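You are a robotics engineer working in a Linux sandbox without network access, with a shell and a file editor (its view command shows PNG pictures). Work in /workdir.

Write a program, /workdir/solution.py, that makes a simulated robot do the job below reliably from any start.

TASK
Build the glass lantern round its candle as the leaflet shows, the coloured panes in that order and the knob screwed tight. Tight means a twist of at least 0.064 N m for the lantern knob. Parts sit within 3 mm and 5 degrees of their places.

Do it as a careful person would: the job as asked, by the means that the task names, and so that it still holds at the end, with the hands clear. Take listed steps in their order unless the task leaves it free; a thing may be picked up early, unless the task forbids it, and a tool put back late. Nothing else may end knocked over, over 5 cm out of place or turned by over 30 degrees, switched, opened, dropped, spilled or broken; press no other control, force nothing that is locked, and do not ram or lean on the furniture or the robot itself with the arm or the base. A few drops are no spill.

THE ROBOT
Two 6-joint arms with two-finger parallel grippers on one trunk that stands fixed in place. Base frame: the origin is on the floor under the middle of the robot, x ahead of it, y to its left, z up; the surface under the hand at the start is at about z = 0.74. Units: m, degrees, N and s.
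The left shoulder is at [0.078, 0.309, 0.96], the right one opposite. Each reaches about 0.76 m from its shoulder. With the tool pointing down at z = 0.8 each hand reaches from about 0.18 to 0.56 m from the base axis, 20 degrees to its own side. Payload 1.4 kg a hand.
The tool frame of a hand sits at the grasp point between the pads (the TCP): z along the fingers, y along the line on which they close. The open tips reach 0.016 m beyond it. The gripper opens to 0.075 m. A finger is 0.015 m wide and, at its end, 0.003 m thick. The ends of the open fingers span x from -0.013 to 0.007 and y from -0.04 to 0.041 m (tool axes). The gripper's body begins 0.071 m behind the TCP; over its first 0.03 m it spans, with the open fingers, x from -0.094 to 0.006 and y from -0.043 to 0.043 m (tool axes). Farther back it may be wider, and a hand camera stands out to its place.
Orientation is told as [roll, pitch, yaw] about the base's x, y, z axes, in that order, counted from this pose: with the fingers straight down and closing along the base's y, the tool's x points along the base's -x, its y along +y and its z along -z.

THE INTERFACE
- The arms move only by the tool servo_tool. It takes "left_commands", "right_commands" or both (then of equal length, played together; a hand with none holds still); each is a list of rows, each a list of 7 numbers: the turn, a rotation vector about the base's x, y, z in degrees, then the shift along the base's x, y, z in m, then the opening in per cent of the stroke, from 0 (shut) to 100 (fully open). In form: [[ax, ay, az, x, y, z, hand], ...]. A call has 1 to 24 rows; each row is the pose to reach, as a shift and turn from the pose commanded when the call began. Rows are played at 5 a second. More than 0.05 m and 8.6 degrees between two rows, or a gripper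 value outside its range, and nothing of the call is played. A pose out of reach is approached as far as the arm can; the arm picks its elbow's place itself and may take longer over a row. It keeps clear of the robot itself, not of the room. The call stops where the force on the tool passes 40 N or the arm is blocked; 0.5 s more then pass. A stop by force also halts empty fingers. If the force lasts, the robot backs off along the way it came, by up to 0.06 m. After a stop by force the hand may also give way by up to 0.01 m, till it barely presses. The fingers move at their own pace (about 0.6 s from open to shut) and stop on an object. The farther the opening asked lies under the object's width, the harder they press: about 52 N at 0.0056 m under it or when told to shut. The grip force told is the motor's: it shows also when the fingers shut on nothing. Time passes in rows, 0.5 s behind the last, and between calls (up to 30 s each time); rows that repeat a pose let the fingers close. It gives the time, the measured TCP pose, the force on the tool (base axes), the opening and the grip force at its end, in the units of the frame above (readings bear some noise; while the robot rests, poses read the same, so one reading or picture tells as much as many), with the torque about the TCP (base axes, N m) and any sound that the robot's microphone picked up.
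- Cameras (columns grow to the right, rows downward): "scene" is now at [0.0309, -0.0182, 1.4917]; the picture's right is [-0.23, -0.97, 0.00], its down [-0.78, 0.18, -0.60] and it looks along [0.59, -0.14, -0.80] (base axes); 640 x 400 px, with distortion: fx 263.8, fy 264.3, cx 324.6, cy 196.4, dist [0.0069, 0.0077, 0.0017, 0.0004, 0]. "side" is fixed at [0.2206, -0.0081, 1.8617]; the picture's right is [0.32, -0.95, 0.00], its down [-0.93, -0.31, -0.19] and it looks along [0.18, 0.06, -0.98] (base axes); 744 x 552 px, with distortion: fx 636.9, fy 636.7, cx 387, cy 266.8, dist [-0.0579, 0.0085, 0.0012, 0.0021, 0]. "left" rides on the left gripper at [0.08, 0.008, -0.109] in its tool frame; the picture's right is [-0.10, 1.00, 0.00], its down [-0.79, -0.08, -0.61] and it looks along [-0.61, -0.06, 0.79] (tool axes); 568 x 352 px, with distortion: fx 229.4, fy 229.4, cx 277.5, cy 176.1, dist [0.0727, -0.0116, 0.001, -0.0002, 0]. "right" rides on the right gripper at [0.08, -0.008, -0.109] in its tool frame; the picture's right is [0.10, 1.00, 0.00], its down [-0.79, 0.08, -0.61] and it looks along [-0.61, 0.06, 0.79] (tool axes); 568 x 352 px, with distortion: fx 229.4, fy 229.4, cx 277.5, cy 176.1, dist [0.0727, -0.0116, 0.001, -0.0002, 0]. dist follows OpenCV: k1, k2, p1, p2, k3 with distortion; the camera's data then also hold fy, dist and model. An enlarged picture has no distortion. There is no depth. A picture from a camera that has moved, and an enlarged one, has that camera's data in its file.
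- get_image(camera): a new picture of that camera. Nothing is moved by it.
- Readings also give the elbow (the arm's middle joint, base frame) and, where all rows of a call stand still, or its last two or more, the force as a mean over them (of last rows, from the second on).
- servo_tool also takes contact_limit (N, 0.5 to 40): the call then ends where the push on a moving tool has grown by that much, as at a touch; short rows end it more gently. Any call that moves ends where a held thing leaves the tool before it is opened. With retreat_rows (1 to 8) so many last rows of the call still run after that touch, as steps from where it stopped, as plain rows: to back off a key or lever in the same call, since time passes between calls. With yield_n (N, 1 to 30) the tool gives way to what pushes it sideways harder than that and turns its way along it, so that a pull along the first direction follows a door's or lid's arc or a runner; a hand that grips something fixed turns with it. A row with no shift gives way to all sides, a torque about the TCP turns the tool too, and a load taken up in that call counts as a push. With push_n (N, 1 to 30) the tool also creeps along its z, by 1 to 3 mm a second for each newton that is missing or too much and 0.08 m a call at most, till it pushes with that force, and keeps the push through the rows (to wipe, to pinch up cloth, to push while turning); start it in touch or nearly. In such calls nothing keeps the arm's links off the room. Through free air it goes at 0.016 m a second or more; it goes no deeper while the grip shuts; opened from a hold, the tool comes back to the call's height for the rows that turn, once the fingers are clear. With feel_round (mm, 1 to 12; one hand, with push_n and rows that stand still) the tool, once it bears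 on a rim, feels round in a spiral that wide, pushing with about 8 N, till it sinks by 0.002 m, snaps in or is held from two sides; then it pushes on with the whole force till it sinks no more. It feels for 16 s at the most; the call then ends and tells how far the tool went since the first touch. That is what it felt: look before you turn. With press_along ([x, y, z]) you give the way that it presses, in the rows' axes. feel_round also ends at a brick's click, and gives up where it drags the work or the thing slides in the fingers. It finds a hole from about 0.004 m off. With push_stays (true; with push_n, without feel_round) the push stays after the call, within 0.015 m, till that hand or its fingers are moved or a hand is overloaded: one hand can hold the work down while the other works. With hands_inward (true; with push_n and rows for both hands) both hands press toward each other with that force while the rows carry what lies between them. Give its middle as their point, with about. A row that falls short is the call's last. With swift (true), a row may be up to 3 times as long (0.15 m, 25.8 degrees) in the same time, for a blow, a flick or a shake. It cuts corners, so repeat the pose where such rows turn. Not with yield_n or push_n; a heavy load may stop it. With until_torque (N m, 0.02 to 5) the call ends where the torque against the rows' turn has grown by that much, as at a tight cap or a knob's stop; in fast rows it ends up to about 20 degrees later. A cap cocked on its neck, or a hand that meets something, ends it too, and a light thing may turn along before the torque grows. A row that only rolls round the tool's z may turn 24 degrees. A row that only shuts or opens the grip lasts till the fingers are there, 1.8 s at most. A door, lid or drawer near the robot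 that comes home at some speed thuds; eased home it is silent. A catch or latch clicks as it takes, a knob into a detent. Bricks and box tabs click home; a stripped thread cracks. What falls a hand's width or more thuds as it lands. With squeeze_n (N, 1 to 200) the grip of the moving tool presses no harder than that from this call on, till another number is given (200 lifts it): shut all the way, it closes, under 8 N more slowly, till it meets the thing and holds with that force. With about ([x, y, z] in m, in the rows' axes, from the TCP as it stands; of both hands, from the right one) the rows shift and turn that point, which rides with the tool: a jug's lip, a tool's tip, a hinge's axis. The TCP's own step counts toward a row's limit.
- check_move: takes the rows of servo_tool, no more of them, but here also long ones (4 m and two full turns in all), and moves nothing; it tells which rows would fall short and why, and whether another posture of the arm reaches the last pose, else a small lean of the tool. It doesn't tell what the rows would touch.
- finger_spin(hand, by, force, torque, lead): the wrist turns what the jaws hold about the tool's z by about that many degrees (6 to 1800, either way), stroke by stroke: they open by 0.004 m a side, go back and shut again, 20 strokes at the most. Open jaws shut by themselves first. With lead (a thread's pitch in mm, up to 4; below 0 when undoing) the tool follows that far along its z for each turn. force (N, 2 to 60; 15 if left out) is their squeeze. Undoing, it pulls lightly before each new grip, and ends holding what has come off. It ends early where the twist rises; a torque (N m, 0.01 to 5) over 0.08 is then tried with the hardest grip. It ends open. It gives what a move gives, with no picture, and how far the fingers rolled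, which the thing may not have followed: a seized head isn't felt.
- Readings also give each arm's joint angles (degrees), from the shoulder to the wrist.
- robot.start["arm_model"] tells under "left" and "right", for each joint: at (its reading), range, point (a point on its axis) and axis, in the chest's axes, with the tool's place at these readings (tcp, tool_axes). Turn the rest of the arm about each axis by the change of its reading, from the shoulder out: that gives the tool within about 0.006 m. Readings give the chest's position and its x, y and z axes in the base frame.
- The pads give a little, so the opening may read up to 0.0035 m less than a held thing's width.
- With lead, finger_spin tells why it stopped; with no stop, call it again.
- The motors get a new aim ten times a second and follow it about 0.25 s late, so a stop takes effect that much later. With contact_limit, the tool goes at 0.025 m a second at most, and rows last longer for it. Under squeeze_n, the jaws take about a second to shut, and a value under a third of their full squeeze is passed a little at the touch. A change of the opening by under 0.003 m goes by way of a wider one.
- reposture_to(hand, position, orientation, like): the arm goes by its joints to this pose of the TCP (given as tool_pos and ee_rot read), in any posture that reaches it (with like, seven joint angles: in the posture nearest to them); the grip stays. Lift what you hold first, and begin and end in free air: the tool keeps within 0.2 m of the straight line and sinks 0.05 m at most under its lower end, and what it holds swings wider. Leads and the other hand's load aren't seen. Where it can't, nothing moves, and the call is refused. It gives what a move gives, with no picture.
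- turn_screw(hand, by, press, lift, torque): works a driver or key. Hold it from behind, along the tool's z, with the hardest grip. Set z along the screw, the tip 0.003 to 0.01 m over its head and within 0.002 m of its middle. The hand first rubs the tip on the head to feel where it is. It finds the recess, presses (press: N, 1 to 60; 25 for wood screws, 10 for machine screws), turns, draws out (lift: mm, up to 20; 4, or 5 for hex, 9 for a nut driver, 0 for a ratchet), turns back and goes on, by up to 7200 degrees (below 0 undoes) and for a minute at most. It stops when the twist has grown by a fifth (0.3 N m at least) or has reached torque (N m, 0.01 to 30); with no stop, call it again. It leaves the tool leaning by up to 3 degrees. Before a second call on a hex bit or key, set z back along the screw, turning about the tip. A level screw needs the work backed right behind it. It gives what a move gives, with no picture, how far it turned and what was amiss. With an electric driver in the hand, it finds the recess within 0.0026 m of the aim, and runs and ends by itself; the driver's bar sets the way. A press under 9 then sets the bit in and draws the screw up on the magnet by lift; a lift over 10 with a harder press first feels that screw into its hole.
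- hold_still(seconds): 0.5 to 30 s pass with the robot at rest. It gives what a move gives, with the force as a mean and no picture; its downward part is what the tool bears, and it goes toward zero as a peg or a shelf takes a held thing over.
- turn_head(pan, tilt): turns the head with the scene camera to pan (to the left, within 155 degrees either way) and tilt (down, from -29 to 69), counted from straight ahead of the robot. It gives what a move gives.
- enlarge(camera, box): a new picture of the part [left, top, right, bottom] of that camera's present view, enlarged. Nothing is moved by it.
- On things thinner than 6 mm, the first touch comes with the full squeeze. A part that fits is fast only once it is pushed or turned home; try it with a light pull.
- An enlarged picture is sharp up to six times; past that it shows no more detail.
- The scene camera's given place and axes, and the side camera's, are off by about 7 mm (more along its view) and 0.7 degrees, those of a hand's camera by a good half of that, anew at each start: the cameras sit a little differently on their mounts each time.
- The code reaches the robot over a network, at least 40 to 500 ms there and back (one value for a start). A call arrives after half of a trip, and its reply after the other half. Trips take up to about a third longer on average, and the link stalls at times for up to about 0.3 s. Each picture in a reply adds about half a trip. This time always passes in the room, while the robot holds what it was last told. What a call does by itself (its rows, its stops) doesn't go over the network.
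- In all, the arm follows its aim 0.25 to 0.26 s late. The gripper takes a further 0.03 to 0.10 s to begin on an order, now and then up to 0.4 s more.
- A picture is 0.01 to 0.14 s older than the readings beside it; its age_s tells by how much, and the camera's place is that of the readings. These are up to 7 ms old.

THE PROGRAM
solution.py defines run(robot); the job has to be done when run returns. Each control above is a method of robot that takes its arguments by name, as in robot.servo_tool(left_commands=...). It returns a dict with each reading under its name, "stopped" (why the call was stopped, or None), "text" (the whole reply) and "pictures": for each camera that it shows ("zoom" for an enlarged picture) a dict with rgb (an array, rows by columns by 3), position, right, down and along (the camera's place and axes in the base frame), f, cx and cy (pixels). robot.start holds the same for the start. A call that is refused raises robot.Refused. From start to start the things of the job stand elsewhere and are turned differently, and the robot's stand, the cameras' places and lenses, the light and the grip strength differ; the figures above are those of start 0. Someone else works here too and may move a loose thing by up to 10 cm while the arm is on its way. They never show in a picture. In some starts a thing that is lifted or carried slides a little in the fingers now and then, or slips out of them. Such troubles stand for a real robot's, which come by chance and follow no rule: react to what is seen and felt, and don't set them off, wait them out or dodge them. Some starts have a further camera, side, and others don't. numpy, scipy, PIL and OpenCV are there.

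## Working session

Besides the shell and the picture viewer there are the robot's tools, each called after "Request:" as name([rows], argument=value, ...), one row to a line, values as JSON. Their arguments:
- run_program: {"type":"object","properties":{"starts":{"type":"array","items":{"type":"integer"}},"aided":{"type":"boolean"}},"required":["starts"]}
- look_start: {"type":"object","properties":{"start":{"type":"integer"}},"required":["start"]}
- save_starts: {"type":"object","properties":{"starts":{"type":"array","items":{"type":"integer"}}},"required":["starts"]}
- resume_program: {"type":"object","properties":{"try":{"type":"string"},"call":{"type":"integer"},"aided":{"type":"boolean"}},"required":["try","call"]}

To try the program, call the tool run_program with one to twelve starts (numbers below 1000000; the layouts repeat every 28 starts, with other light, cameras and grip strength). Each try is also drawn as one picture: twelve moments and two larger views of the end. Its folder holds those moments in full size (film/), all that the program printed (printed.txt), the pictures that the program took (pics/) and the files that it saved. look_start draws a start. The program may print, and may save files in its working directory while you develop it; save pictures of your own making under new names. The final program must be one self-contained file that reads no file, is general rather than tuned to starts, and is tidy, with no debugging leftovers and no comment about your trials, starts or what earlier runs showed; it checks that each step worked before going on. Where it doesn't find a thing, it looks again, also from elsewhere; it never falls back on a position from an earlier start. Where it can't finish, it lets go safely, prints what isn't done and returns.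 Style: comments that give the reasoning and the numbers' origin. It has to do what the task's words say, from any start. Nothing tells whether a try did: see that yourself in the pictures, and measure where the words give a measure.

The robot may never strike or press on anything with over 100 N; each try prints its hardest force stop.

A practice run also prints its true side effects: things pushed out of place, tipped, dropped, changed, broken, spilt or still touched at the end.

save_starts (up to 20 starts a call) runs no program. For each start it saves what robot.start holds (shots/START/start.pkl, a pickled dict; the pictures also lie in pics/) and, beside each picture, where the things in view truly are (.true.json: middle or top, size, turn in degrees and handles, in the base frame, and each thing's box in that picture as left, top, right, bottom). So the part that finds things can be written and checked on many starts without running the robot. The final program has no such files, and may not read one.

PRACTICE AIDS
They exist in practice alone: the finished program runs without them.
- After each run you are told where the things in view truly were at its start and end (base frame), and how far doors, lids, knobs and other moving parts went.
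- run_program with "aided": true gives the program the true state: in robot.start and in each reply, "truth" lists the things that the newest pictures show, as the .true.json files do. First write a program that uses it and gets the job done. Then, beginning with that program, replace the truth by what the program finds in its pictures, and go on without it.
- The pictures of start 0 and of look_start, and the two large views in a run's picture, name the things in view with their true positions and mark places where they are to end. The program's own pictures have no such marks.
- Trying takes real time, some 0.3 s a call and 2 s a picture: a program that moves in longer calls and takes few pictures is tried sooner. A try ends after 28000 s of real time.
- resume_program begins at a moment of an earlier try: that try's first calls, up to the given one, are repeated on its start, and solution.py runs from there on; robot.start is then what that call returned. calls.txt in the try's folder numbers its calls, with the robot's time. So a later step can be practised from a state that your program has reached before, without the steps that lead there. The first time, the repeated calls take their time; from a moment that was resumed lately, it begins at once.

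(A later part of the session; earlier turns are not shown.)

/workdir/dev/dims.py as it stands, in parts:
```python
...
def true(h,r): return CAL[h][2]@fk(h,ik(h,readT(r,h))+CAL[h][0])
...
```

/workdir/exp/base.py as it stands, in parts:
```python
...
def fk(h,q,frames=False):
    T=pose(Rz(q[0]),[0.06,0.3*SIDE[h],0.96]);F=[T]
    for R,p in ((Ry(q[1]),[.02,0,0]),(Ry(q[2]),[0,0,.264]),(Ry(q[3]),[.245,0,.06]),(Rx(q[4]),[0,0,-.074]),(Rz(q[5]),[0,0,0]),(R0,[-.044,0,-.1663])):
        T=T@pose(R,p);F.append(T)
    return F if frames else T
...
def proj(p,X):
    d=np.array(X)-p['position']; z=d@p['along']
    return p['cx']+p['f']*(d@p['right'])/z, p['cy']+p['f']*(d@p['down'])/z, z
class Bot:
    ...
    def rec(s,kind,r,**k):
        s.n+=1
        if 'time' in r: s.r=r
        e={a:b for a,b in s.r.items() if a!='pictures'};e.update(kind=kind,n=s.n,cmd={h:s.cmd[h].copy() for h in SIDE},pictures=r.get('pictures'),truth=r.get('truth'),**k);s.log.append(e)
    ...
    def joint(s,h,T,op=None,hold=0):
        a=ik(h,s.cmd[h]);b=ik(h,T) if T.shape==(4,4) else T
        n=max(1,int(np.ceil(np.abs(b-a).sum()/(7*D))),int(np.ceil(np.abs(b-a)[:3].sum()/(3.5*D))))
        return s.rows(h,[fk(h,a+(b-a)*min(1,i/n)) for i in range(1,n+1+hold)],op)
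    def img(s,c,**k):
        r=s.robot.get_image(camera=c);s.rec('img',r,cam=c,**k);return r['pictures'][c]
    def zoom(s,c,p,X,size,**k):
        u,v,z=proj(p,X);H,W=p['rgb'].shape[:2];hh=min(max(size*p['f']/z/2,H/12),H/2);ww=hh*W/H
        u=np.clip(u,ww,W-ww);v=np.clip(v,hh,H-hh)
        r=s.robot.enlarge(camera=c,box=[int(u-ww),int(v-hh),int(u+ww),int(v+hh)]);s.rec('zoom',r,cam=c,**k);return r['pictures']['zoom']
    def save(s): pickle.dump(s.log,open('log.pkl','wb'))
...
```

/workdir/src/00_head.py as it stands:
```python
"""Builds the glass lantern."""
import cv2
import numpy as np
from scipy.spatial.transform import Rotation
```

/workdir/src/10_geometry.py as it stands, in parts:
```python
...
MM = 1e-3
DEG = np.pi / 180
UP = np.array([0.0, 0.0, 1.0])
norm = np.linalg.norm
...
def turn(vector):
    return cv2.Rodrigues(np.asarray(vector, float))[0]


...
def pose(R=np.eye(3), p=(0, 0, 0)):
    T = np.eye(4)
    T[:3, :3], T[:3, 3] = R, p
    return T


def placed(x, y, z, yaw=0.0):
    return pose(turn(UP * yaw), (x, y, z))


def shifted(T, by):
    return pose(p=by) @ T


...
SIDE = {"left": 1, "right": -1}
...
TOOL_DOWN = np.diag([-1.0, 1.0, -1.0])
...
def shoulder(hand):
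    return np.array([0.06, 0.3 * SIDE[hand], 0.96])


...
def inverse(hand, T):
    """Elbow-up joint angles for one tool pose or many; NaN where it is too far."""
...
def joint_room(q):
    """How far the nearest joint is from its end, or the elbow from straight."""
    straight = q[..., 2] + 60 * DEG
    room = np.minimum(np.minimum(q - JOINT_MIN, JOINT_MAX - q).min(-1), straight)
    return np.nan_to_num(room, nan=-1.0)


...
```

View /workdir/view/a.png

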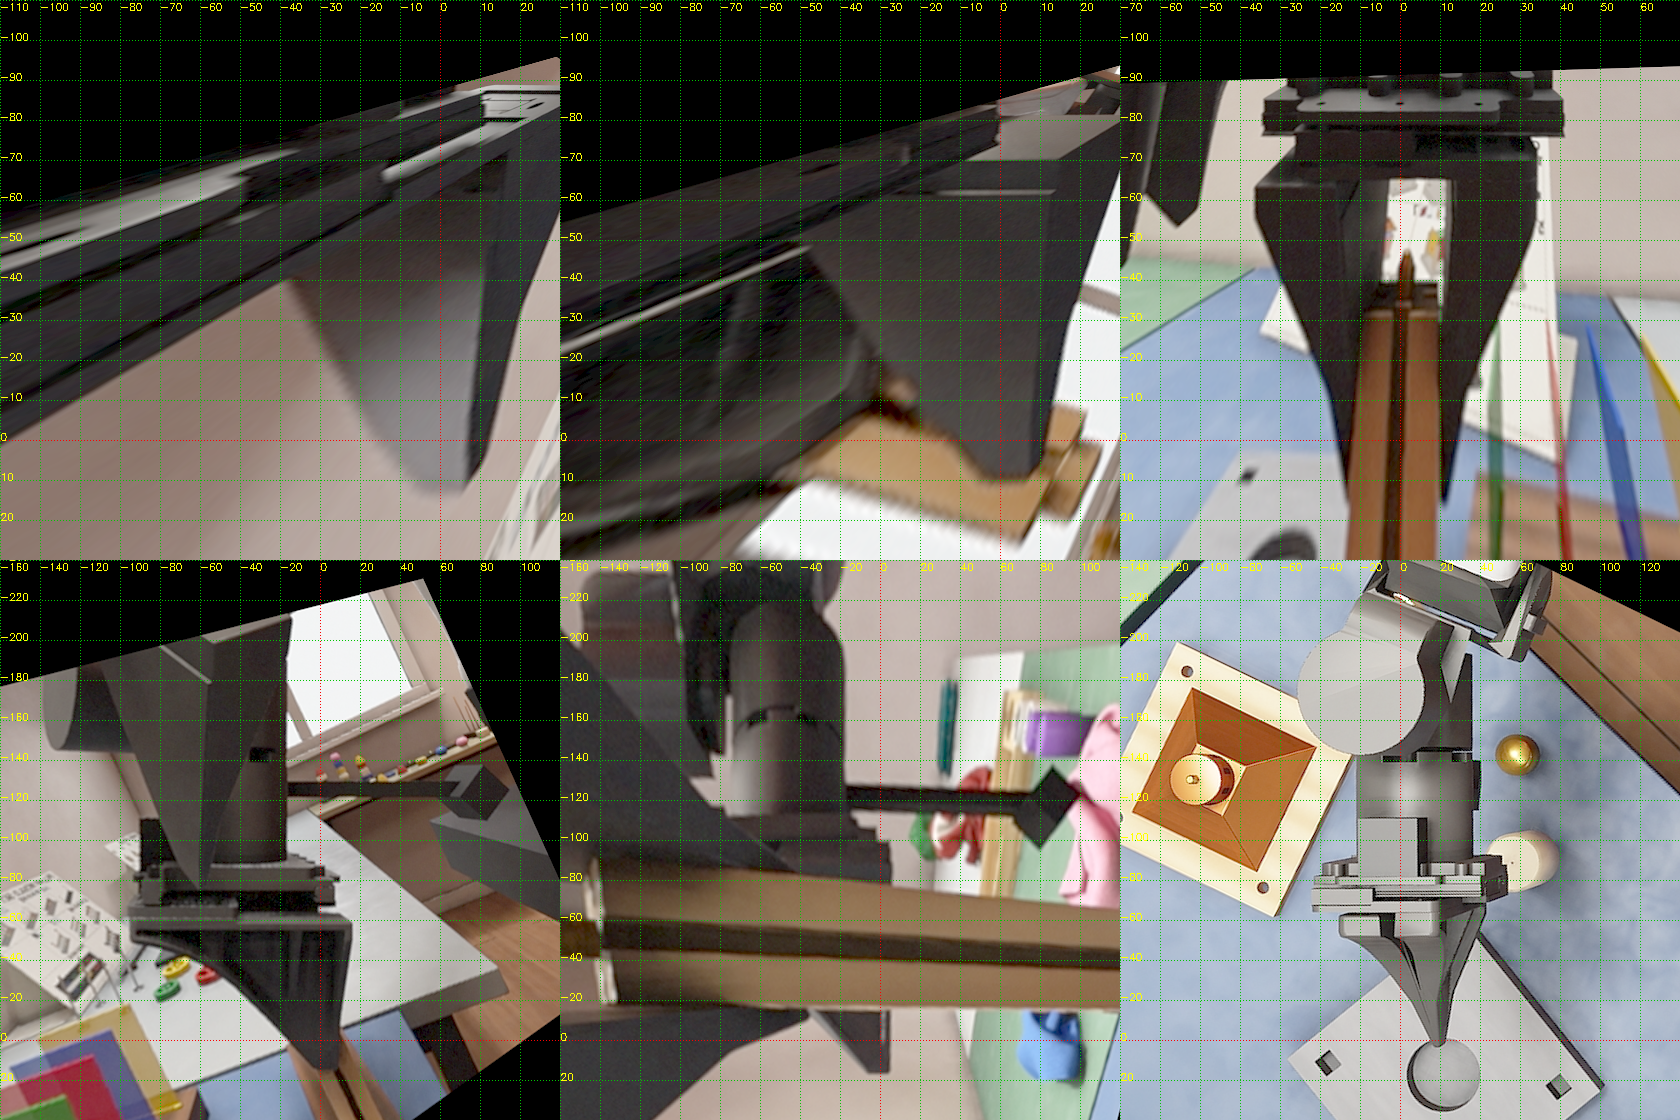

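```bash
cd /workdir
cat > dev/reach.py <<'E'
exec(open('src/00_head.py').read());exec(open('src/10_geometry.py').read())
import json,glob
def layout(s):
    th={}
    for f in glob.glob(f'shots/{s}/pics/*.true.json'):
        for t in json.load(open(f))['things']:
            if 'size' in t: th[(t['name'],tuple(t['centre']))]=t
    return list(th.values())
def tp(t): return placed(*t['centre'][:2],t['foot_top_z'][0],t['yaw']*DEG)
def grasp(x,z,az,tilt): return placed(x*MM,0,z*MM,az*DEG)@pose(turn([0,-tilt*DEG,0])@TOOL_DOWN)
def room(h,Ts): return joint_room(inverse(h,np.array(Ts))).min()/DEG
def up(T,*z): return [shifted(T,UP*k*MM) for k in z]
def panes(B,h,tilts=range(0,51,5)):
    out=[]
    for k in range(4):
        P=B@placed(0,0,0,k*np.pi/2)@placed(0,.055,.026)
        out.append(max((min(room(h,up(P@grasp(0,110,az,t),0,140)),25)-t*.01,t) for az in (0,180) for t in tilts))
    return out
def posts(B,h):
    out=[]
    for k in range(4):
        P=B@placed(0,0,0,k*np.pi/2)@placed(.055,.055,.011)
        out.append(max((min(room(h,up(P@grasp(0,110,az,t),0,40)),25)-t*.01,t) for az in (0,90,180,270) for t in range(0,51,5)))
    return out
def rnd(B,h,z):
    return max((min(room(h,up(B@grasp(0,z,az,t),0,25)),15)-t*.01,t) for az in range(0,360,10) for t in range(0,71,5))
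f=lambda L:' '.join('%3d/%2d'%(max(r,-9),t) for r,t in L)
if __name__=='__main__':
  for s in range(28):
    B=tp([t for t in layout(s) if t['name']=='lantern base'][0])
    print('%2d'%s,'dL %.2f dR %.2f'%tuple(norm((B[:3,3]-shoulder(h))[:2]) for h in SIDE),'postL',f(posts(B,'left')),'| paneL',f(panes(B,'left')),'| paneR',f(panes(B,'right')),'| knob',f([rnd(B,h,240) for h in SIDE]))
E
python3 dev/reach.py
```

```text
 0 dL 0.60 dR 0.54 postL  -9/ 0  24/50  24/30  24/45 | paneL  -9/ 0  24/50  -9/ 0  -9/ 0 | paneR  -9/ 0  13/50  24/50  24/40 | knob  14/50  14/35
 1 dL 0.49 dR 0.46 postL  24/20  24/10  24/25  24/40 | paneL  24/40  24/30   2/50  24/45 | paneR  24/35  24/50  24/30  -9/50 | knob  14/25  14/20
 2 dL 0.55 dR 0.59 postL  24/40  24/15  24/25  24/50 | paneL  24/40  -3/50  24/50  -9/ 0 | paneR  -9/ 0  20/50  22/50  -9/ 0 | knob  14/40  14/45
 3 dL 0.48 dR 0.43 postL  24/40  24/20  24/10  24/20 | paneL  24/45  24/40  24/30   9/50 | paneR  12/50  24/35  24/45  24/25 | knob  14/25  14/20
 4 dL 0.47 dR 0.59 postL  24/30  24/20  24/10  24/10 | paneL  -9/ 0  24/30  13/50  24/35 | paneR  -9/ 0  -9/ 0  24/50  17/50 | knob  14/25  14/45
 5 dL 0.52 dR 0.43 postL  24/30  24/45  24/25  24/15 | paneL  -9/ 0  24/50  24/50  24/35 | paneR  24/25  -6/50  24/30  14/50 | knob  14/35  14/20
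 6 dL 0.46 dR 0.51 postL  24/ 5  24/20  24/30  24/15 | paneL  24/30  -1/50  24/35  24/45 | paneR  -1/50  24/35  -9/ 0  24/40 | knob  14/25  14/30
 7 dL 0.52 dR 0.58 postL  24/50  24/30  24/15  24/30 | paneL  -9/ 0  24/35  24/45  21/50 | paneR  -9/ 0  -9/ 0   4/50  24/50 | knob  14/35  14/45
 8 dL 0.69 dR 0.55 postL  24/50  -9/ 0  -9/ 0  -9/ 0 | paneL  -9/ 0  -9/ 0  -9/ 0  -9/ 0 | paneR  -9/ 0  24/45  -9/ 0  24/45 | knob  14/70  14/40
 9 dL 0.62 dR 0.52 postL  24/40  -9/ 0   5/50  24/35 | paneL  -9/ 0  -9/ 0  12/50  -9/ 0 | paneR  24/40   8/50  -9/ 0  24/35 | knob  14/55  14/35
10 dL 0.54 dR 0.60 postL  24/20  24/20  24/45  24/45 | paneL  -9/ 0  24/45  -9/ 0  24/45 | paneR  24/50  -9/ 0  -9/ 0  -9/ 0 | knob  14/40  14/50
11 dL 0.60 dR 0.49 postL  14/50  24/30  24/35   1/50 | paneL  19/50  -9/ 0   9/50  -9/ 0 | paneR  -9/ 0  24/30  24/45  24/45 | knob  14/50  14/25
12 dL 0.50 dR 0.66 postL  24/40  24/30  24/10  24/20 | paneL  -9/ 0  24/30  24/50  24/45 | paneR  -9/ 0  -9/ 0  -9/ 0  -9/ 0 | knob  14/30  14/60
13 dL 0.48 dR 0.60 postL  24/40  24/20  24/10  24/20 | paneL   7/50  24/30  24/40  24/45 | paneR  -9/ 0  -9/ 0  -9/ 0  24/50 | knob  14/25  14/50
14 dL 0.60 dR 0.57 postL  24/50  -9/ 0  24/50  24/30 | paneL  -9/ 0  -9/ 0  15/50  15/50 | paneR  24/45  -9/ 0  20/50  -9/ 0 | knob  14/50  14/45
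15 dL 0.45 dR 0.58 postL  24/20  24/25  24/10  24/ 5 | paneL  -9/ 0  24/30  -3/20  24/30 | paneR  12/50  -9/ 0  24/50  -9/ 0 | knob  14/20  14/45
16 dL 0.54 dR 0.59 postL  24/45  24/40  24/15  24/20 | paneL  -9/ 0  24/40  -8/50  24/45 | paneR  -9/ 0  -9/ 0  24/50  18/50 | knob  14/35  14/45
17 dL 0.52 dR 0.49 postL  24/50  24/30  24/15  24/25 | paneL  -9/ 0  24/35  24/40  22/50 | paneR   1/50  24/45  24/40  24/35 | knob  14/30  14/25
18 dL 0.52 dR 0.67 postL  24/15  24/20  24/40  24/35 | paneL  -6/50  24/45  -9/ 0  24/35 | paneR  -9/ 0  -9/ 0  -9/ 0  -9/ 0 | knob  14/35  14/65
19 dL 0.55 dR 0.40 postL  24/30  24/15  24/40  18/50 | paneL  20/50  24/40  -9/ 0  12/50 | paneR  24/30   9/45  24/25  -7/50 | knob  14/40  14/20
20 dL 0.51 dR 0.63 postL  24/40  24/30  24/15  24/20 | paneL  -9/ 0  24/35   8/50  24/45 | paneR  -9/ 0  -9/ 0  -9/ 0  -9/ 0 | knob  14/30  14/55
21 dL 0.56 dR 0.56 postL  -3/50  24/40  24/20  24/40 | paneL  -9/ 0  24/45  24/50  -9/ 0 | paneR  -9/ 0   9/50  10/50  24/45 | knob  14/40  14/40
22 dL 0.47 dR 0.63 postL  24/30  24/25  24/10  24/10 | paneL  -9/ 0  24/30   0/45  24/35 | paneR  -9/ 0  -9/ 0   0/50  -9/ 0 | knob  14/25  14/55
23 dL 0.53 dR 0.59 postL  24/35  24/15  24/20  24/45 | paneL  24/35   9/50  24/45  -9/ 0 | paneR  -9/ 0  21/50  23/50  -9/ 0 | knob  14/35  14/45
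24 dL 0.57 dR 0.62 postL  24/45  24/20  24/40  -9/ 0 | paneL  24/45  17/50  -9/ 0  -9/ 0 | paneR  -9/ 0  -9/ 0  12/50  -9/ 0 | knob  14/45  14/55
25 dL 0.50 dR 0.63 postL  24/35  24/15  24/15  24/35 | paneL  24/35  -9/ 0  24/35  -9/ 0 | paneR  -9/ 0   5/50  -9/ 0  -9/ 0 | knob  14/30  14/55
26 dL 0.42 dR 0.54 postL  25/ 0  24/10  24/20  24/15 | paneL  24/45  24/35  15/50  24/25 | paneR  24/40  24/45  -9/ 0  -9/ 0 | knob  14/20  14/40
27 dL 0.48 dR 0.56 postL  24/25  24/10  24/15  24/35 | paneL  24/30  24/45  24/40  -9/ 0 | paneR  -9/ 0  24/45  24/45  -9/ 0 | knob  14/25  14/40
```

```bash
cd /workdir && python3 -c "
import pickle,glob,numpy as np
P=np.array([[*d['left_tool_pos'],*d['right_tool_pos'],*d['head pan, tilt'],*d['left_ee_rot']] for d in (pickle.load(open(f,'rb')) for f in glob.glob('shots/*/start.pkl'))])
print(P.min(0),P.max(0))"
cat > exp/e6.py <<'E'

def run(robot):
    b=Bot(robot)
    for h in SIDE: b.joint(h,np.array([60*SIDE[h],-15,10,-25,0,0])*D)
    p=b.img('scene')
    X=[[x,y,.74] for x in (.2,.75) for y in (-.5,.5)]
    uv=np.array([proj(p,x)[:2] for x in X]);lo=np.clip(uv.min(0),0,[640,400]);hi=np.clip(uv.max(0),0,[640,400])
    r=robot.enlarge(camera='scene',box=[int(v) for v in (*lo,*hi)]);b.rec('zoom',r,cam='scene');z=r['pictures']['zoom'];print(lo,hi,z['rgb'].shape,z['f'])
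    for y in (-.2,.22): b.zoom('scene',p,[.44,y,.77],.5)
    b.save()
E
cat exp/base.py exp/e6.py > solution.py; python3 -c "
exec(open('solution.py').read());print(fk('left',np.array([60,-15,10,-25,0,0])*D))"
```

```text
[  0.2013   0.1313   0.9614   0.2553  -0.267    0.9638 -18.1     51.3
  -0.6     -1.      -0.6   ] [3.5440e-01 5.1970e-01 1.0188e+00 3.4880e-01 2.7800e-02 1.0186e+00
 2.7300e+01 6.5100e+01 8.0000e-01 6.0000e-01 4.0000e-01]
[[-0.433  -0.866   0.25    0.1963]
 [-0.75    0.5     0.433   0.536 ]
 [-0.5     0.     -0.866   1.066 ]
 [ 0.      0.      0.      1.    ]]
```

Request:
run_program(starts=[28,29,30,31,32,33,34,36,37,38,39,41], aided=true)

```text
start 28: the program ran to its end; ended at 14 s after 7 calls; force stops 0; side effects: none; picture: runs/011_start28/film.png
truly, at the start (base frame, m): lantern base middle [0.542, -0.06, 0.753], turned -97.0 degrees; grooved post middle [0.377, 0.224, 0.824], turned -99.0 degrees; grooved post middle [0.368, 0.17, 0.824], turned -99.0 degrees; grooved post middle [0.36, 0.117, 0.824], turned -99.0 degrees; grooved post middle [0.351, 0.064, 0.824], turned -99.0 degrees; red glass pane middle [0.558, 0.123, 0.809], turned 4.0 degrees; yellow glass pane middle [0.553, 0.203, 0.809], turned 4.0 degrees; green glass pane middle [0.561, 0.081, 0.809], turned 4.0 degrees; blue glass pane middle [0.556, 0.161, 0.809], turned 4.0 degrees; brass candle cup middle [0.352, -0.295, 0.756], turned 34.0 degrees; cream pillar candle middle [0.4, -0.121, 0.778], turned 85.0 degrees; lantern roof middle [0.505, -0.306, 0.776], turned -71.0 degrees; lantern knob middle [0.449, -0.185, 0.754], turned 88.0 degrees; red centring cap middle [0.524, 0.55, 0.747], turned -90.0 degrees; post holder middle [0.364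, 0.144, 0.752], turned -99.0 degrees; green centring cap middle [0.604, 0.55, 0.747], turned -90.0 degrees
truly, at the end (base frame, m): lantern base middle [0.542, -0.06, 0.753], turned -97.0 degrees; grooved post middle [0.377, 0.224, 0.824], turned -99.0 degrees; grooved post middle [0.368, 0.17, 0.824], turned -99.0 degrees; grooved post middle [0.36, 0.117, 0.824], turned -99.0 degrees; grooved post middle [0.351, 0.064, 0.824], turned -99.0 degrees; red glass pane middle [0.558, 0.123, 0.809], turned 4.0 degrees; yellow glass pane middle [0.553, 0.203, 0.809], turned 4.0 degrees; green glass pane middle [0.561, 0.081, 0.809], turned 4.0 degrees; blue glass pane middle [0.556, 0.161, 0.809], turned 4.0 degrees; brass candle cup middle [0.352, -0.295, 0.756], turned 34.0 degrees; cream pillar candle middle [0.4, -0.121, 0.778], turned 85.0 degrees; lantern roof middle [0.505, -0.306, 0.776], turned -71.0 degrees; lantern knob middle [0.449, -0.185, 0.754], turned 88.0 degrees; pink face cloth middle [0.43, -0.589, 0.757], its own corners [[0.424, -0.498, 0.743], [0.391, -0.613, 0.743], [0.5, -0.617, 0.753], [0.522, -0.501, 0.743]], 42% lying open; purple votive candle middle [0.374, -0.74, 0.774], turned -90.0 degrees; purple votive candle middle [0.374, -0.815, 0.774], turned -90.0 degrees
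[85.4953 80.0425] [467.5318 336.2595] (397, 640, 3) 448.6

start 29: the program ran to its end; ended at 17 s after 8 calls; force stops 0; side effects: none; picture: runs/011_start29/film.png
truly, at the start (base frame, m): lantern base middle [0.423, -0.025, 0.753], turned 12.0 degrees; grooved post middle [0.386, 0.303, 0.824], turned -92.0 degrees; grooved post middle [0.384, 0.249, 0.824], turned -92.0 degrees; grooved post middle [0.382, 0.195, 0.824], turned -92.0 degrees; grooved post middle [0.38, 0.141, 0.824], turned -92.0 degrees; red glass pane middle [0.53, 0.206, 0.809], turned -11.0 degrees; yellow glass pane middle [0.546, 0.285, 0.809], turned -11.0 degrees; green glass pane middle [0.522, 0.165, 0.809], turned -11.0 degrees; blue glass pane middle [0.538, 0.243, 0.809], turned -11.0 degrees; brass candle cup middle [0.368, -0.228, 0.756], turned 92.0 degrees; cream pillar candle middle [0.567, 0.069, 0.778], turned 85.0 degrees; lantern roof middle [0.508, -0.274, 0.776], turned 23.0 degrees; lantern knob middle [0.371, -0.153, 0.754], turned -124.0 degrees; post holder middle [0.383, 0.222, 0.752], turned -92.0 degrees; pane holder middle [0.534, 0.225, 0.754], turned -101.0 degrees; pink face cloth middle [0.43, -0.489, 0.757], its own corners [[0.424, -0.398, 0.743], [0.391, -0.513, 0.743], [0.5, -0.517, 0.753], [0.522, -0.401, 0.743]], 42% lying open
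truly, at the end (base frame, m): lantern base middle [0.423, -0.025, 0.753], turned 12.0 degrees; grooved post middle [0.386, 0.303, 0.824], turned -92.0 degrees; grooved post middle [0.384, 0.249, 0.824], turned -92.0 degrees; grooved post middle [0.382, 0.195, 0.824], turned -92.0 degrees; grooved post middle [0.38, 0.141, 0.824], turned -92.0 degrees; red glass pane middle [0.53, 0.206, 0.809], turned -11.0 degrees; yellow glass pane middle [0.546, 0.285, 0.809], turned -11.0 degrees; green glass pane middle [0.522, 0.165, 0.809], turned -11.0 degrees; blue glass pane middle [0.538, 0.243, 0.809], turned -11.0 degrees; brass candle cup middle [0.368, -0.228, 0.756], turned 92.0 degrees; cream pillar candle middle [0.567, 0.069, 0.778], turned 85.0 degrees; lantern roof middle [0.508, -0.274, 0.776], turned 23.0 degrees; lantern knob middle [0.371, -0.153, 0.754], turned -124.0 degrees; purple votive candle middle [0.374, -0.64, 0.774], turned -90.0 degrees; pink face cloth middle [0.43, -0.489, 0.757], its own corners [[0.424, -0.398, 0.743], [0.391, -0.513, 0.743], [0.5, -0.517, 0.753], [0.522, -0.401, 0.743]], 42% lying open; purple votive candle middle [0.374, -0.715, 0.774], turned -90.0 degrees
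[ 76.2634 109.077 ] [536.2536 329.1326] (397, 640, 3) 467.6

start 30: the program ran to its end; ended at 23 s after 8 calls; force stops 0; side effects: none; picture: runs/011_start30/film.png
truly, at the start (base frame, m): lantern base middle [0.544, 0.037, 0.753], turned -9.0 degrees; grooved post middle [0.345, 0.352, 0.824], turned -86.0 degrees; grooved post middle [0.348, 0.298, 0.824], turned -86.0 degrees; grooved post middle [0.352, 0.244, 0.824], turned -86.0 degrees; grooved post middle [0.355, 0.19, 0.824], turned -86.0 degrees; red glass pane middle [0.603, 0.263, 0.809], turned 38.0 degrees; yellow glass pane middle [0.554, 0.327, 0.809], turned 38.0 degrees; green glass pane middle [0.629, 0.23, 0.809], turned 38.0 degrees; blue glass pane middle [0.58, 0.293, 0.809], turned 38.0 degrees; brass candle cup middle [0.384, -0.154, 0.756], turned -13.0 degrees; cream pillar candle middle [0.395, 0.058, 0.778], turned -21.0 degrees; lantern roof middle [0.584, -0.167, 0.776], turned 100.0 degrees; lantern knob middle [0.451, -0.145, 0.754], turned -30.0 degrees; post holder middle [0.35, 0.271, 0.752], turned -86.0 degrees; pane holder middle [0.592, 0.278, 0.754], turned -52.0 degrees
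truly, at the end (base frame, m): lantern base middle [0.544, 0.037, 0.753], turned -9.0 degrees; grooved post middle [0.345, 0.352, 0.824], turned -86.0 degrees; grooved post middle [0.348, 0.298, 0.824], turned -86.0 degrees; grooved post middle [0.352, 0.244, 0.824], turned -86.0 degrees; grooved post middle [0.355, 0.19, 0.824], turned -86.0 degrees; red glass pane middle [0.603, 0.263, 0.809], turned 38.0 degrees; yellow glass pane middle [0.554, 0.327, 0.809], turned 38.0 degrees; green glass pane middle [0.629, 0.23, 0.809], turned 38.0 degrees; blue glass pane middle [0.58, 0.293, 0.809], turned 38.0 degrees; brass candle cup middle [0.384, -0.154, 0.756], turned -13.0 degrees; cream pillar candle middle [0.395, 0.058, 0.778], turned -21.0 degrees; lantern roof middle [0.584, -0.167, 0.776], turned 100.0 degrees; lantern knob middle [0.451, -0.145, 0.754], turned -30.0 degrees; purple votive candle middle [0.374, -0.59, 0.774], turned -90.0 degrees; purple votive candle middle [0.374, -0.665, 0.774], turned -90.0 degrees; pink face cloth middle [0.43, -0.438, 0.757], its own corners [[0.424, -0.348, 0.743], [0.392, -0.463, 0.743], [0.5, -0.467, 0.753], [0.522, -0.351, 0.743]], 42% lying open
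[150.0037 121.9528] [574.1905 361.5905] (397, 640, 3) 463.5

start 31: the program ran to its end; ended at 17 s after 8 calls; force stops 0; side effects: none; picture: runs/011_start31/film.png
truly, at the start (base frame, m): lantern base middle [0.4, -0.035, 0.753], turned -80.0 degrees; grooved post middle [0.309, 0.279, 0.824], turned -80.0 degrees; grooved post middle [0.319, 0.226, 0.824], turned -80.0 degrees; grooved post middle [0.329, 0.173, 0.824], turned -80.0 degrees; grooved post middle [0.338, 0.119, 0.824], turned -80.0 degrees; red glass pane middle [0.509, 0.188, 0.809], turned 38.0 degrees; yellow glass pane middle [0.46, 0.251, 0.809], turned 38.0 degrees; green glass pane middle [0.535, 0.155, 0.809], turned 38.0 degrees; blue glass pane middle [0.486, 0.218, 0.809], turned 38.0 degrees; brass candle cup middle [0.252, -0.06, 0.756], turned -13.0 degrees; cream pillar candle middle [0.257, 0.049, 0.778], turned -114.0 degrees; lantern roof middle [0.534, -0.22, 0.776], turned 92.0 degrees; lantern knob middle [0.401, -0.178, 0.754], turned -121.0 degrees; post holder middle [0.324, 0.199, 0.752], turned -80.0 degrees; pane holder middle [0.498, 0.203, 0.754], turned -52.0 degrees; pink face cloth middle [0.33, -0.489, 0.757], its own corners [[0.324, -0.398, 0.743], [0.291, -0.513, 0.743], [0.4, -0.517, 0.753], [0.422, -0.401, 0.743]], 42% lying open
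truly, at the end (base frame, m): lantern base middle [0.4, -0.035, 0.753], turned -80.0 degrees; grooved post middle [0.309, 0.279, 0.824], turned -80.0 degrees; grooved post middle [0.319, 0.226, 0.824], turned -80.0 degrees; grooved post middle [0.329, 0.173, 0.824], turned -80.0 degrees; grooved post middle [0.338, 0.119, 0.824], turned -80.0 degrees; red glass pane middle [0.509, 0.188, 0.809], turned 38.0 degrees; yellow glass pane middle [0.46, 0.251, 0.809], turned 38.0 degrees; green glass pane middle [0.535, 0.155, 0.809], turned 38.0 degrees; blue glass pane middle [0.486, 0.218, 0.809], turned 38.0 degrees; brass candle cup middle [0.252, -0.06, 0.756], turned -13.0 degrees; cream pillar candle middle [0.257, 0.049, 0.778], turned -114.0 degrees; lantern roof middle [0.534, -0.22, 0.776], turned 92.0 degrees; lantern knob middle [0.401, -0.178, 0.754], turned -121.0 degrees; purple votive candle middle [0.274, -0.64, 0.774], turned -90.0 degrees; pink face cloth middle [0.33, -0.489, 0.757], its own corners [[0.324, -0.398, 0.743], [0.291, -0.513, 0.743], [0.4, -0.517, 0.753], [0.422, -0.401, 0.743]], 42% lying open; purple votive candle middle [0.274, -0.715, 0.774], turned -90.0 degrees
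[117.1873 105.2763] [540.6572 286.2916] (397, 640, 3) 473.3

start 32: the program ran to its end; ended at 21 s after 9 calls; force stops 0; side effects: none; picture: runs/011_start32/film.png
truly, at the start (base frame, m): lantern base middle [0.484, 0.106, 0.753], turned -96.0 degrees; grooved post middle [0.332, 0.376, 0.824], turned -92.0 degrees; grooved post middle [0.331, 0.322, 0.824], turned -92.0 degrees; grooved post middle [0.329, 0.268, 0.824], turned -92.0 degrees; grooved post middle [0.327, 0.214, 0.824], turned -92.0 degrees; red glass pane middle [0.485, 0.277, 0.809], turned -5.0 degrees; yellow glass pane middle [0.492, 0.357, 0.809], turned -5.0 degrees; green glass pane middle [0.482, 0.235, 0.809], turned -5.0 degrees; blue glass pane middle [0.489, 0.315, 0.809], turned -5.0 degrees; brass candle cup middle [0.35, 0.145, 0.756], turned 173.0 degrees; cream pillar candle middle [0.325, -0.222, 0.778], turned -162.0 degrees; lantern roof middle [0.513, -0.113, 0.776], turned 19.0 degrees; lantern knob middle [0.319, -0.155, 0.754], turned -167.0 degrees; post holder middle [0.33, 0.295, 0.752], turned -92.0 degrees; pane holder middle [0.487, 0.296, 0.754], turned -95.0 degrees
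truly, at the end (base frame, m): lantern base middle [0.484, 0.106, 0.753], turned -96.0 degrees; grooved post middle [0.332, 0.376, 0.824], turned -92.0 degrees; grooved post middle [0.331, 0.322, 0.824], turned -92.0 degrees; grooved post middle [0.329, 0.268, 0.824], turned -92.0 degrees; grooved post middle [0.327, 0.214, 0.824], turned -92.0 degrees; red glass pane middle [0.485, 0.277, 0.809], turned -5.0 degrees; yellow glass pane middle [0.492, 0.357, 0.809], turned -5.0 degrees; green glass pane middle [0.482, 0.235, 0.809], turned -5.0 degrees; blue glass pane middle [0.489, 0.315, 0.809], turned -5.0 degrees; brass candle cup middle [0.35, 0.145, 0.756], turned 173.0 degrees; cream pillar candle middle [0.325, -0.222, 0.778], turned -162.0 degrees; lantern roof middle [0.513, -0.113, 0.776], turned 19.0 degrees; lantern knob middle [0.319, -0.155, 0.754], turned -167.0 degrees; purple votive candle middle [0.324, -0.59, 0.774], turned -90.0 degrees; purple votive candle middle [0.324, -0.665, 0.774], turned -90.0 degrees; pink face cloth middle [0.38, -0.439, 0.757], its own corners [[0.374, -0.348, 0.743], [0.341, -0.463, 0.743], [0.45, -0.467, 0.753], [0.472, -0.351, 0.743]], 42% lying open
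[166.3751 135.2848] [511.1345 300.3809] (397, 640, 3) 465.3

start 33: the program ran to its end; ended at 13 s after 7 calls; force stops 0; side effects: none; picture: runs/011_start33/film.png
truly, at the start (base frame, m): lantern base middle [0.419, -0.072, 0.753], turned -166.0 degrees; grooved post middle [0.343, 0.259, 0.824], turned -105.0 degrees; grooved post middle [0.329, 0.207, 0.824], turned -105.0 degrees; grooved post middle [0.315, 0.155, 0.824], turned -105.0 degrees; grooved post middle [0.301, 0.103, 0.824], turned -105.0 degrees; red glass pane middle [0.475, 0.12, 0.809], turned -15.0 degrees; yellow glass pane middle [0.495, 0.197, 0.809], turned -15.0 degrees; green glass pane middle [0.464, 0.079, 0.809], turned -15.0 degrees; blue glass pane middle [0.485, 0.156, 0.809], turned -15.0 degrees; brass candle cup middle [0.264, -0.23, 0.756], turned 85.0 degrees; cream pillar candle middle [0.407, -0.257, 0.778], turned -24.0 degrees; lantern roof middle [0.537, -0.307, 0.776], turned -11.0 degrees; lantern knob middle [0.34, -0.281, 0.754], turned 9.0 degrees; red centring cap middle [0.424, 0.6, 0.747], turned -90.0 degrees; post holder middle [0.322, 0.181, 0.752], turned -105.0 degrees; green centring cap middle [0.504, 0.6, 0.747], turned -90.0 degrees
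truly, at the end (base frame, m): lantern base middle [0.419, -0.072, 0.753], turned -166.0 degrees; grooved post middle [0.343, 0.259, 0.824], turned -105.0 degrees; grooved post middle [0.329, 0.207, 0.824], turned -105.0 degrees; grooved post middle [0.315, 0.155, 0.824], turned -105.0 degrees; grooved post middle [0.301, 0.103, 0.824], turned -105.0 degrees; red glass pane middle [0.475, 0.12, 0.809], turned -15.0 degrees; yellow glass pane middle [0.495, 0.197, 0.809], turned -15.0 degrees; green glass pane middle [0.464, 0.079, 0.809], turned -15.0 degrees; blue glass pane middle [0.485, 0.156, 0.809], turned -15.0 degrees; brass candle cup middle [0.264, -0.23, 0.756], turned 85.0 degrees; cream pillar candle middle [0.407, -0.257, 0.778], turned -24.0 degrees; lantern roof middle [0.537, -0.307, 0.776], turned -11.0 degrees; lantern knob middle [0.34, -0.281, 0.754], turned 9.0 degrees; pink face cloth middle [0.33, -0.539, 0.757], its own corners [[0.324, -0.448, 0.743], [0.292, -0.563, 0.743], [0.401, -0.567, 0.753], [0.422, -0.451, 0.743]], 42% lying open; purple votive candle middle [0.274, -0.69, 0.774], turned -90.0 degrees; purple votive candle middle [0.274, -0.765, 0.774], turned -90.0 degrees
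[59.6445 96.1993] [495.5704 363.5652] (397, 640, 3) 472.9

start 34: the program ran to its end; ended at 18 s after 8 calls; force stops 0; side effects: none; picture: runs/011_start34/film.png
truly, at the start (base frame, m): lantern base middle [0.445, 0.04, 0.753], turned 117.0 degrees; grooved post middle [0.374, 0.336, 0.824], turned -123.0 degrees; grooved post middle [0.345, 0.29, 0.824], turned -123.0 degrees; grooved post middle [0.315, 0.245, 0.824], turned -123.0 degrees; grooved post middle [0.285, 0.2, 0.824], turned -123.0 degrees; red glass pane middle [0.509, 0.244, 0.809], turned -3.0 degrees; yellow glass pane middle [0.513, 0.324, 0.809], turned -3.0 degrees; green glass pane middle [0.506, 0.202, 0.809], turned -3.0 degrees; blue glass pane middle [0.511, 0.282, 0.809], turned -3.0 degrees; brass candle cup middle [0.339, -0.153, 0.756], turned -6.0 degrees; cream pillar candle middle [0.287, 0.02, 0.778], turned 79.0 degrees; lantern roof middle [0.506, -0.188, 0.776], turned -49.0 degrees; lantern knob middle [0.278, -0.191, 0.754], turned 31.0 degrees; post holder middle [0.33, 0.268, 0.752], turned -123.0 degrees; pane holder middle [0.51, 0.263, 0.754], turned -93.0 degrees; pink face cloth middle [0.33, -0.439, 0.757], its own corners [[0.324, -0.348, 0.743], [0.291, -0.463, 0.743], [0.4, -0.467, 0.753], [0.422, -0.351, 0.743]], 42% lying open
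truly, at the end (base frame, m): lantern base middle [0.445, 0.04, 0.753], turned 117.0 degrees; grooved post middle [0.374, 0.336, 0.824], turned -123.0 degrees; grooved post middle [0.345, 0.29, 0.824], turned -123.0 degrees; grooved post middle [0.315, 0.245, 0.824], turned -123.0 degrees; grooved post middle [0.285, 0.2, 0.824], turned -123.0 degrees; red glass pane middle [0.509, 0.244, 0.809], turned -3.0 degrees; yellow glass pane middle [0.513, 0.324, 0.809], turned -3.0 degrees; green glass pane middle [0.506, 0.202, 0.809], turned -3.0 degrees; blue glass pane middle [0.511, 0.282, 0.809], turned -3.0 degrees; brass candle cup middle [0.339, -0.153, 0.756], turned -6.0 degrees; cream pillar candle middle [0.287, 0.02, 0.778], turned 79.0 degrees; lantern roof middle [0.506, -0.188, 0.776], turned -49.0 degrees; lantern knob middle [0.278, -0.191, 0.754], turned 31.0 degrees; purple votive candle middle [0.274, -0.59, 0.774], turned -90.0 degrees; purple votive candle middle [0.274, -0.665, 0.774], turned -90.0 degrees; pink face cloth middle [0.33, -0.439, 0.757], its own corners [[0.324, -0.348, 0.743], [0.291, -0.463, 0.743], [0.4, -0.467, 0.753], [0.422, -0.351, 0.743]], 42% lying open
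[148.7496 114.4241] [504.0968 263.5905] (397, 640, 3) 474.0

start 36: the program ran to its end; ended at 11 s after 7 calls; force stops 0; side effects: none; picture: runs/011_start36/film.png
truly, at the start (base frame, m): lantern base middle [0.586, -0.139, 0.753], turned 107.0 degrees; grooved post middle [0.356, 0.193, 0.824], turned -74.0 degrees; grooved post middle [0.371, 0.141, 0.824], turned -74.0 degrees; grooved post middle [0.386, 0.089, 0.824], turned -74.0 degrees; grooved post middle [0.4, 0.037, 0.824], turned -74.0 degrees; red glass pane middle [0.575, 0.092, 0.809], turned 30.0 degrees; yellow glass pane middle [0.535, 0.161, 0.809], turned 30.0 degrees; green glass pane middle [0.596, 0.056, 0.809], turned 30.0 degrees; blue glass pane middle [0.556, 0.125, 0.809], turned 30.0 degrees; brass candle cup middle [0.364, -0.253, 0.756], turned 52.0 degrees; cream pillar candle middle [0.421, -0.1, 0.778], turned -101.0 degrees; lantern roof middle [0.59, -0.328, 0.776], turned 86.0 degrees; lantern knob middle [0.411, -0.354, 0.754], turned 132.0 degrees; red centring cap middle [0.524, 0.55, 0.747], turned -90.0 degrees; post holder middle [0.378, 0.115, 0.752], turned -74.0 degrees; blue centring cap middle [0.524, 0.635, 0.747], turned -90.0 degrees
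truly, at the end (base frame, m): lantern base middle [0.586, -0.139, 0.753], turned 107.0 degrees; grooved post middle [0.356, 0.193, 0.824], turned -74.0 degrees; grooved post middle [0.371, 0.141, 0.824], turned -74.0 degrees; grooved post middle [0.386, 0.089, 0.824], turned -74.0 degrees; grooved post middle [0.4, 0.037, 0.824], turned -74.0 degrees; red glass pane middle [0.575, 0.092, 0.809], turned 30.0 degrees; yellow glass pane middle [0.535, 0.161, 0.809], turned 30.0 degrees; green glass pane middle [0.596, 0.056, 0.809], turned 30.0 degrees; blue glass pane middle [0.556, 0.125, 0.809], turned 30.0 degrees; brass candle cup middle [0.364, -0.253, 0.756], turned 52.0 degrees; cream pillar candle middle [0.421, -0.1, 0.778], turned -101.0 degrees; lantern roof middle [0.59, -0.328, 0.776], turned 86.0 degrees; lantern knob middle [0.411, -0.354, 0.754], turned 132.0 degrees; pink face cloth middle [0.43, -0.589, 0.757], its own corners [[0.424, -0.498, 0.743], [0.391, -0.613, 0.743], [0.5, -0.617, 0.753], [0.522, -0.501, 0.743]], 42% lying open; purple votive candle middle [0.374, -0.74, 0.774], turned -90.0 degrees; purple votive candle middle [0.374, -0.815, 0.774], turned -90.0 degrees
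[83.8924 74.1121] [445.5333 339.4747] (397, 640, 3) 408.3

start 37: the program ran to its end; ended at 13 s after 7 calls; force stops 0; side effects: none; picture: runs/011_start37/film.png
truly, at the start (base frame, m): lantern base middle [0.539, -0.095, 0.753], turned 155.0 degrees; grooved post middle [0.31, 0.174, 0.824], turned -79.0 degrees; grooved post middle [0.32, 0.12, 0.824], turned -79.0 degrees; grooved post middle [0.33, 0.067, 0.824], turned -79.0 degrees; grooved post middle [0.339, 0.014, 0.824], turned -79.0 degrees; red glass pane middle [0.499, 0.132, 0.809], turned 31.0 degrees; yellow glass pane middle [0.458, 0.201, 0.809], turned 31.0 degrees; green glass pane middle [0.52, 0.096, 0.809], turned 31.0 degrees; blue glass pane middle [0.479, 0.165, 0.809], turned 31.0 degrees; brass candle cup middle [0.377, -0.102, 0.756], turned -173.0 degrees; cream pillar candle middle [0.301, -0.373, 0.778], turned -60.0 degrees; lantern roof middle [0.523, -0.361, 0.776], turned -102.0 degrees; lantern knob middle [0.326, -0.213, 0.754], turned 81.0 degrees; red centring cap middle [0.474, 0.55, 0.747], turned -90.0 degrees; post holder middle [0.325, 0.094, 0.752], turned -79.0 degrees; blue centring cap middle [0.474, 0.635, 0.747], turned -90.0 degrees
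truly, at the end (base frame, m): lantern base middle [0.539, -0.095, 0.753], turned 155.0 degrees; grooved post middle [0.31, 0.174, 0.824], turned -79.0 degrees; grooved post middle [0.32, 0.12, 0.824], turned -79.0 degrees; grooved post middle [0.33, 0.067, 0.824], turned -79.0 degrees; grooved post middle [0.339, 0.014, 0.824], turned -79.0 degrees; red glass pane middle [0.499, 0.132, 0.809], turned 31.0 degrees; yellow glass pane middle [0.458, 0.201, 0.809], turned 31.0 degrees; green glass pane middle [0.52, 0.096, 0.809], turned 31.0 degrees; blue glass pane middle [0.479, 0.165, 0.809], turned 31.0 degrees; brass candle cup middle [0.377, -0.102, 0.756], turned -173.0 degrees; cream pillar candle middle [0.301, -0.373, 0.778], turned -60.0 degrees; lantern roof middle [0.523, -0.361, 0.776], turned -102.0 degrees; lantern knob middle [0.326, -0.213, 0.754], turned 81.0 degrees; pink face cloth middle [0.38, -0.589, 0.757], its own corners [[0.374, -0.498, 0.743], [0.341, -0.613, 0.743], [0.45, -0.617, 0.753], [0.472, -0.501, 0.743]], 42% lying open; purple votive candle middle [0.324, -0.74, 0.774], turned -90.0 degrees; red centring cap middle [0.474, 0.55, 0.747], turned -90.0 degrees
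[ 91.6029 105.3296] [526.057  311.4503] (397, 640, 3) 470.1

start 38: the program ran to its end; ended at 18 s after 8 calls; force stops 0; side effects: none; picture: runs/011_start38/film.png
truly, at the start (base frame, m): lantern base middle [0.546, 0.054, 0.753], turned 63.0 degrees; grooved post middle [0.389, 0.251, 0.824], turned -94.0 degrees; grooved post middle [0.385, 0.197, 0.824], turned -94.0 degrees; grooved post middle [0.381, 0.144, 0.824], turned -94.0 degrees; grooved post middle [0.378, 0.09, 0.824], turned -94.0 degrees; red glass pane middle [0.614, 0.259, 0.809], turned -18.0 degrees; yellow glass pane middle [0.638, 0.335, 0.809], turned -18.0 degrees; green glass pane middle [0.601, 0.219, 0.809], turned -18.0 degrees; blue glass pane middle [0.625, 0.295, 0.809], turned -18.0 degrees; brass candle cup middle [0.376, -0.214, 0.756], turned -29.0 degrees; cream pillar candle middle [0.403, 0.006, 0.778], turned -107.0 degrees; lantern roof middle [0.532, -0.16, 0.776], turned 67.0 degrees; lantern knob middle [0.343, -0.079, 0.754], turned 144.0 degrees; post holder middle [0.383, 0.17, 0.752], turned -94.0 degrees; pane holder middle [0.62, 0.277, 0.754], turned -108.0 degrees; pink face cloth middle [0.43, -0.439, 0.757], its own corners [[0.424, -0.348, 0.743], [0.391, -0.463, 0.743], [0.5, -0.467, 0.753], [0.522, -0.351, 0.743]], 42% lying open
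truly, at the end (base frame, m): lantern base middle [0.546, 0.054, 0.753], turned 63.0 degrees; grooved post middle [0.389, 0.251, 0.824], turned -94.0 degrees; grooved post middle [0.385, 0.197, 0.824], turned -94.0 degrees; grooved post middle [0.381, 0.144, 0.824], turned -94.0 degrees; grooved post middle [0.378, 0.09, 0.824], turned -94.0 degrees; red glass pane middle [0.614, 0.259, 0.809], turned -18.0 degrees; yellow glass pane middle [0.638, 0.335, 0.809], turned -18.0 degrees; green glass pane middle [0.601, 0.219, 0.809], turned -18.0 degrees; blue glass pane middle [0.625, 0.295, 0.809], turned -18.0 degrees; brass candle cup middle [0.376, -0.214, 0.756], turned -29.0 degrees; cream pillar candle middle [0.403, 0.006, 0.778], turned -107.0 degrees; lantern roof middle [0.532, -0.16, 0.776], turned 67.0 degrees; lantern knob middle [0.343, -0.079, 0.754], turned 144.0 degrees; purple votive candle middle [0.374, -0.59, 0.774], turned -90.0 degrees; purple votive candle middle [0.374, -0.665, 0.774], turned -90.0 degrees; pink face cloth middle [0.43, -0.439, 0.757], its own corners [[0.424, -0.348, 0.743], [0.391, -0.463, 0.743], [0.5, -0.467, 0.753], [0.522, -0.351, 0.743]], 42% lying open
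[144.1912 114.9462] [565.2082 340.9075] (397, 640, 3) 467.2

start 39: the program ran to its end; ended at 13 s after 7 calls; force stops 0; side effects: none; picture: runs/011_start39/film.png
truly, at the start (base frame, m): lantern base middle [0.509, -0.104, 0.753], turned -36.0 degrees; grooved post middle [0.315, 0.199, 0.824], turned -81.0 degrees; grooved post middle [0.324, 0.146, 0.824], turned -81.0 degrees; grooved post middle [0.332, 0.093, 0.824], turned -81.0 degrees; grooved post middle [0.341, 0.039, 0.824], turned -81.0 degrees; red glass pane middle [0.538, 0.108, 0.809], turned -24.0 degrees; yellow glass pane middle [0.571, 0.18, 0.809], turned -24.0 degrees; green glass pane middle [0.521, 0.069, 0.809], turned -24.0 degrees; blue glass pane middle [0.554, 0.142, 0.809], turned -24.0 degrees; brass candle cup middle [0.342, -0.316, 0.756], turned -34.0 degrees; cream pillar candle middle [0.344, -0.092, 0.778], turned 48.0 degrees; lantern roof middle [0.5, -0.328, 0.776], turned -66.0 degrees; lantern knob middle [0.344, -0.193, 0.754], turned -34.0 degrees; red centring cap middle [0.474, 0.6, 0.747], turned -90.0 degrees; blue centring cap middle [0.474, 0.685, 0.747], turned -90.0 degrees; green centring cap middle [0.554, 0.6, 0.747], turned -90.0 degrees
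truly, at the end (base frame, m): lantern base middle [0.509, -0.104, 0.753], turned -36.0 degrees; grooved post middle [0.315, 0.199, 0.824], turned -81.0 degrees; grooved post middle [0.324, 0.146, 0.824], turned -81.0 degrees; grooved post middle [0.332, 0.093, 0.824], turned -81.0 degrees; grooved post middle [0.341, 0.039, 0.824], turned -81.0 degrees; red glass pane middle [0.538, 0.108, 0.809], turned -24.0 degrees; yellow glass pane middle [0.571, 0.18, 0.809], turned -24.0 degrees; green glass pane middle [0.521, 0.069, 0.809], turned -24.0 degrees; blue glass pane middle [0.554, 0.142, 0.809], turned -24.0 degrees; brass candle cup middle [0.342, -0.316, 0.756], turned -34.0 degrees; cream pillar candle middle [0.344, -0.092, 0.778], turned 48.0 degrees; lantern roof middle [0.5, -0.328, 0.776], turned -66.0 degrees; lantern knob middle [0.344, -0.193, 0.754], turned -34.0 degrees; pink face cloth middle [0.38, -0.539, 0.757], its own corners [[0.374, -0.448, 0.743], [0.341, -0.563, 0.743], [0.45, -0.567, 0.753], [0.472, -0.451, 0.743]], 42% lying open; purple votive candle middle [0.324, -0.69, 0.774], turned -90.0 degrees; purple votive candle middle [0.324, -0.765, 0.774], turned -90.0 degrees
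[79.3869 76.2598] [463.4062 345.2083] (397, 640, 3) 431.3

start 41: the program ran to its end; ended at 18 s after 8 calls; force stops 0; side effects: none; picture: runs/011_start41/film.png
truly, at the start (base frame, m): lantern base middle [0.503, 0.103, 0.753], turned -77.0 degrees; grooved post middle [0.37, 0.299, 0.824], turned -94.0 degrees; grooved post middle [0.367, 0.245, 0.824], turned -94.0 degrees; grooved post middle [0.363, 0.192, 0.824], turned -94.0 degrees; grooved post middle [0.359, 0.138, 0.824], turned -94.0 degrees; red glass pane middle [0.576, 0.288, 0.809], turned 9.0 degrees; yellow glass pane middle [0.563, 0.366, 0.809], turned 9.0 degrees; green glass pane middle [0.583, 0.246, 0.809], turned 9.0 degrees; blue glass pane middle [0.57, 0.325, 0.809], turned 9.0 degrees; brass candle cup middle [0.29, 0.205, 0.756], turned 2.0 degrees; cream pillar candle middle [0.304, -0.147, 0.778], turned -98.0 degrees; lantern roof middle [0.478, -0.085, 0.776], turned -2.0 degrees; lantern knob middle [0.359, -0.007, 0.754], turned -46.0 degrees; post holder middle [0.365, 0.219, 0.752], turned -94.0 degrees; pane holder middle [0.573, 0.306, 0.754], turned -81.0 degrees; pink face cloth middle [0.38, -0.388, 0.757], its own corners [[0.374, -0.298, 0.743], [0.342, -0.413, 0.743], [0.45, -0.417, 0.753], [0.472, -0.301, 0.743]], 42% lying open
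truly, at the end (base frame, m): lantern base middle [0.503, 0.103, 0.753], turned -77.0 degrees; grooved post middle [0.37, 0.299, 0.824], turned -94.0 degrees; grooved post middle [0.367, 0.245, 0.824], turned -94.0 degrees; grooved post middle [0.363, 0.192, 0.824], turned -94.0 degrees; grooved post middle [0.359, 0.138, 0.824], turned -94.0 degrees; red glass pane middle [0.576, 0.288, 0.809], turned 9.0 degrees; yellow glass pane middle [0.563, 0.366, 0.809], turned 9.0 degrees; green glass pane middle [0.583, 0.246, 0.809], turned 9.0 degrees; blue glass pane middle [0.57, 0.325, 0.809], turned 9.0 degrees; brass candle cup middle [0.29, 0.205, 0.756], turned 2.0 degrees; cream pillar candle middle [0.304, -0.147, 0.778], turned -98.0 degrees; lantern roof middle [0.478, -0.085, 0.776], turned -2.0 degrees; lantern knob middle [0.359, -0.007, 0.754], turned -46.0 degrees; purple votive candle middle [0.324, -0.54, 0.774], turned -90.0 degrees; purple votive candle middle [0.324, -0.615, 0.774], turned -90.0 degrees; pink face cloth middle [0.38, -0.388, 0.757], its own corners [[0.374, -0.298, 0.743], [0.342, -0.413, 0.743], [0.45, -0.417, 0.753], [0.472, -0.301, 0.743]], 42% lying open
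[152.2419 113.2822] [557.952  334.6133] (397, 640, 3) 469.8
```

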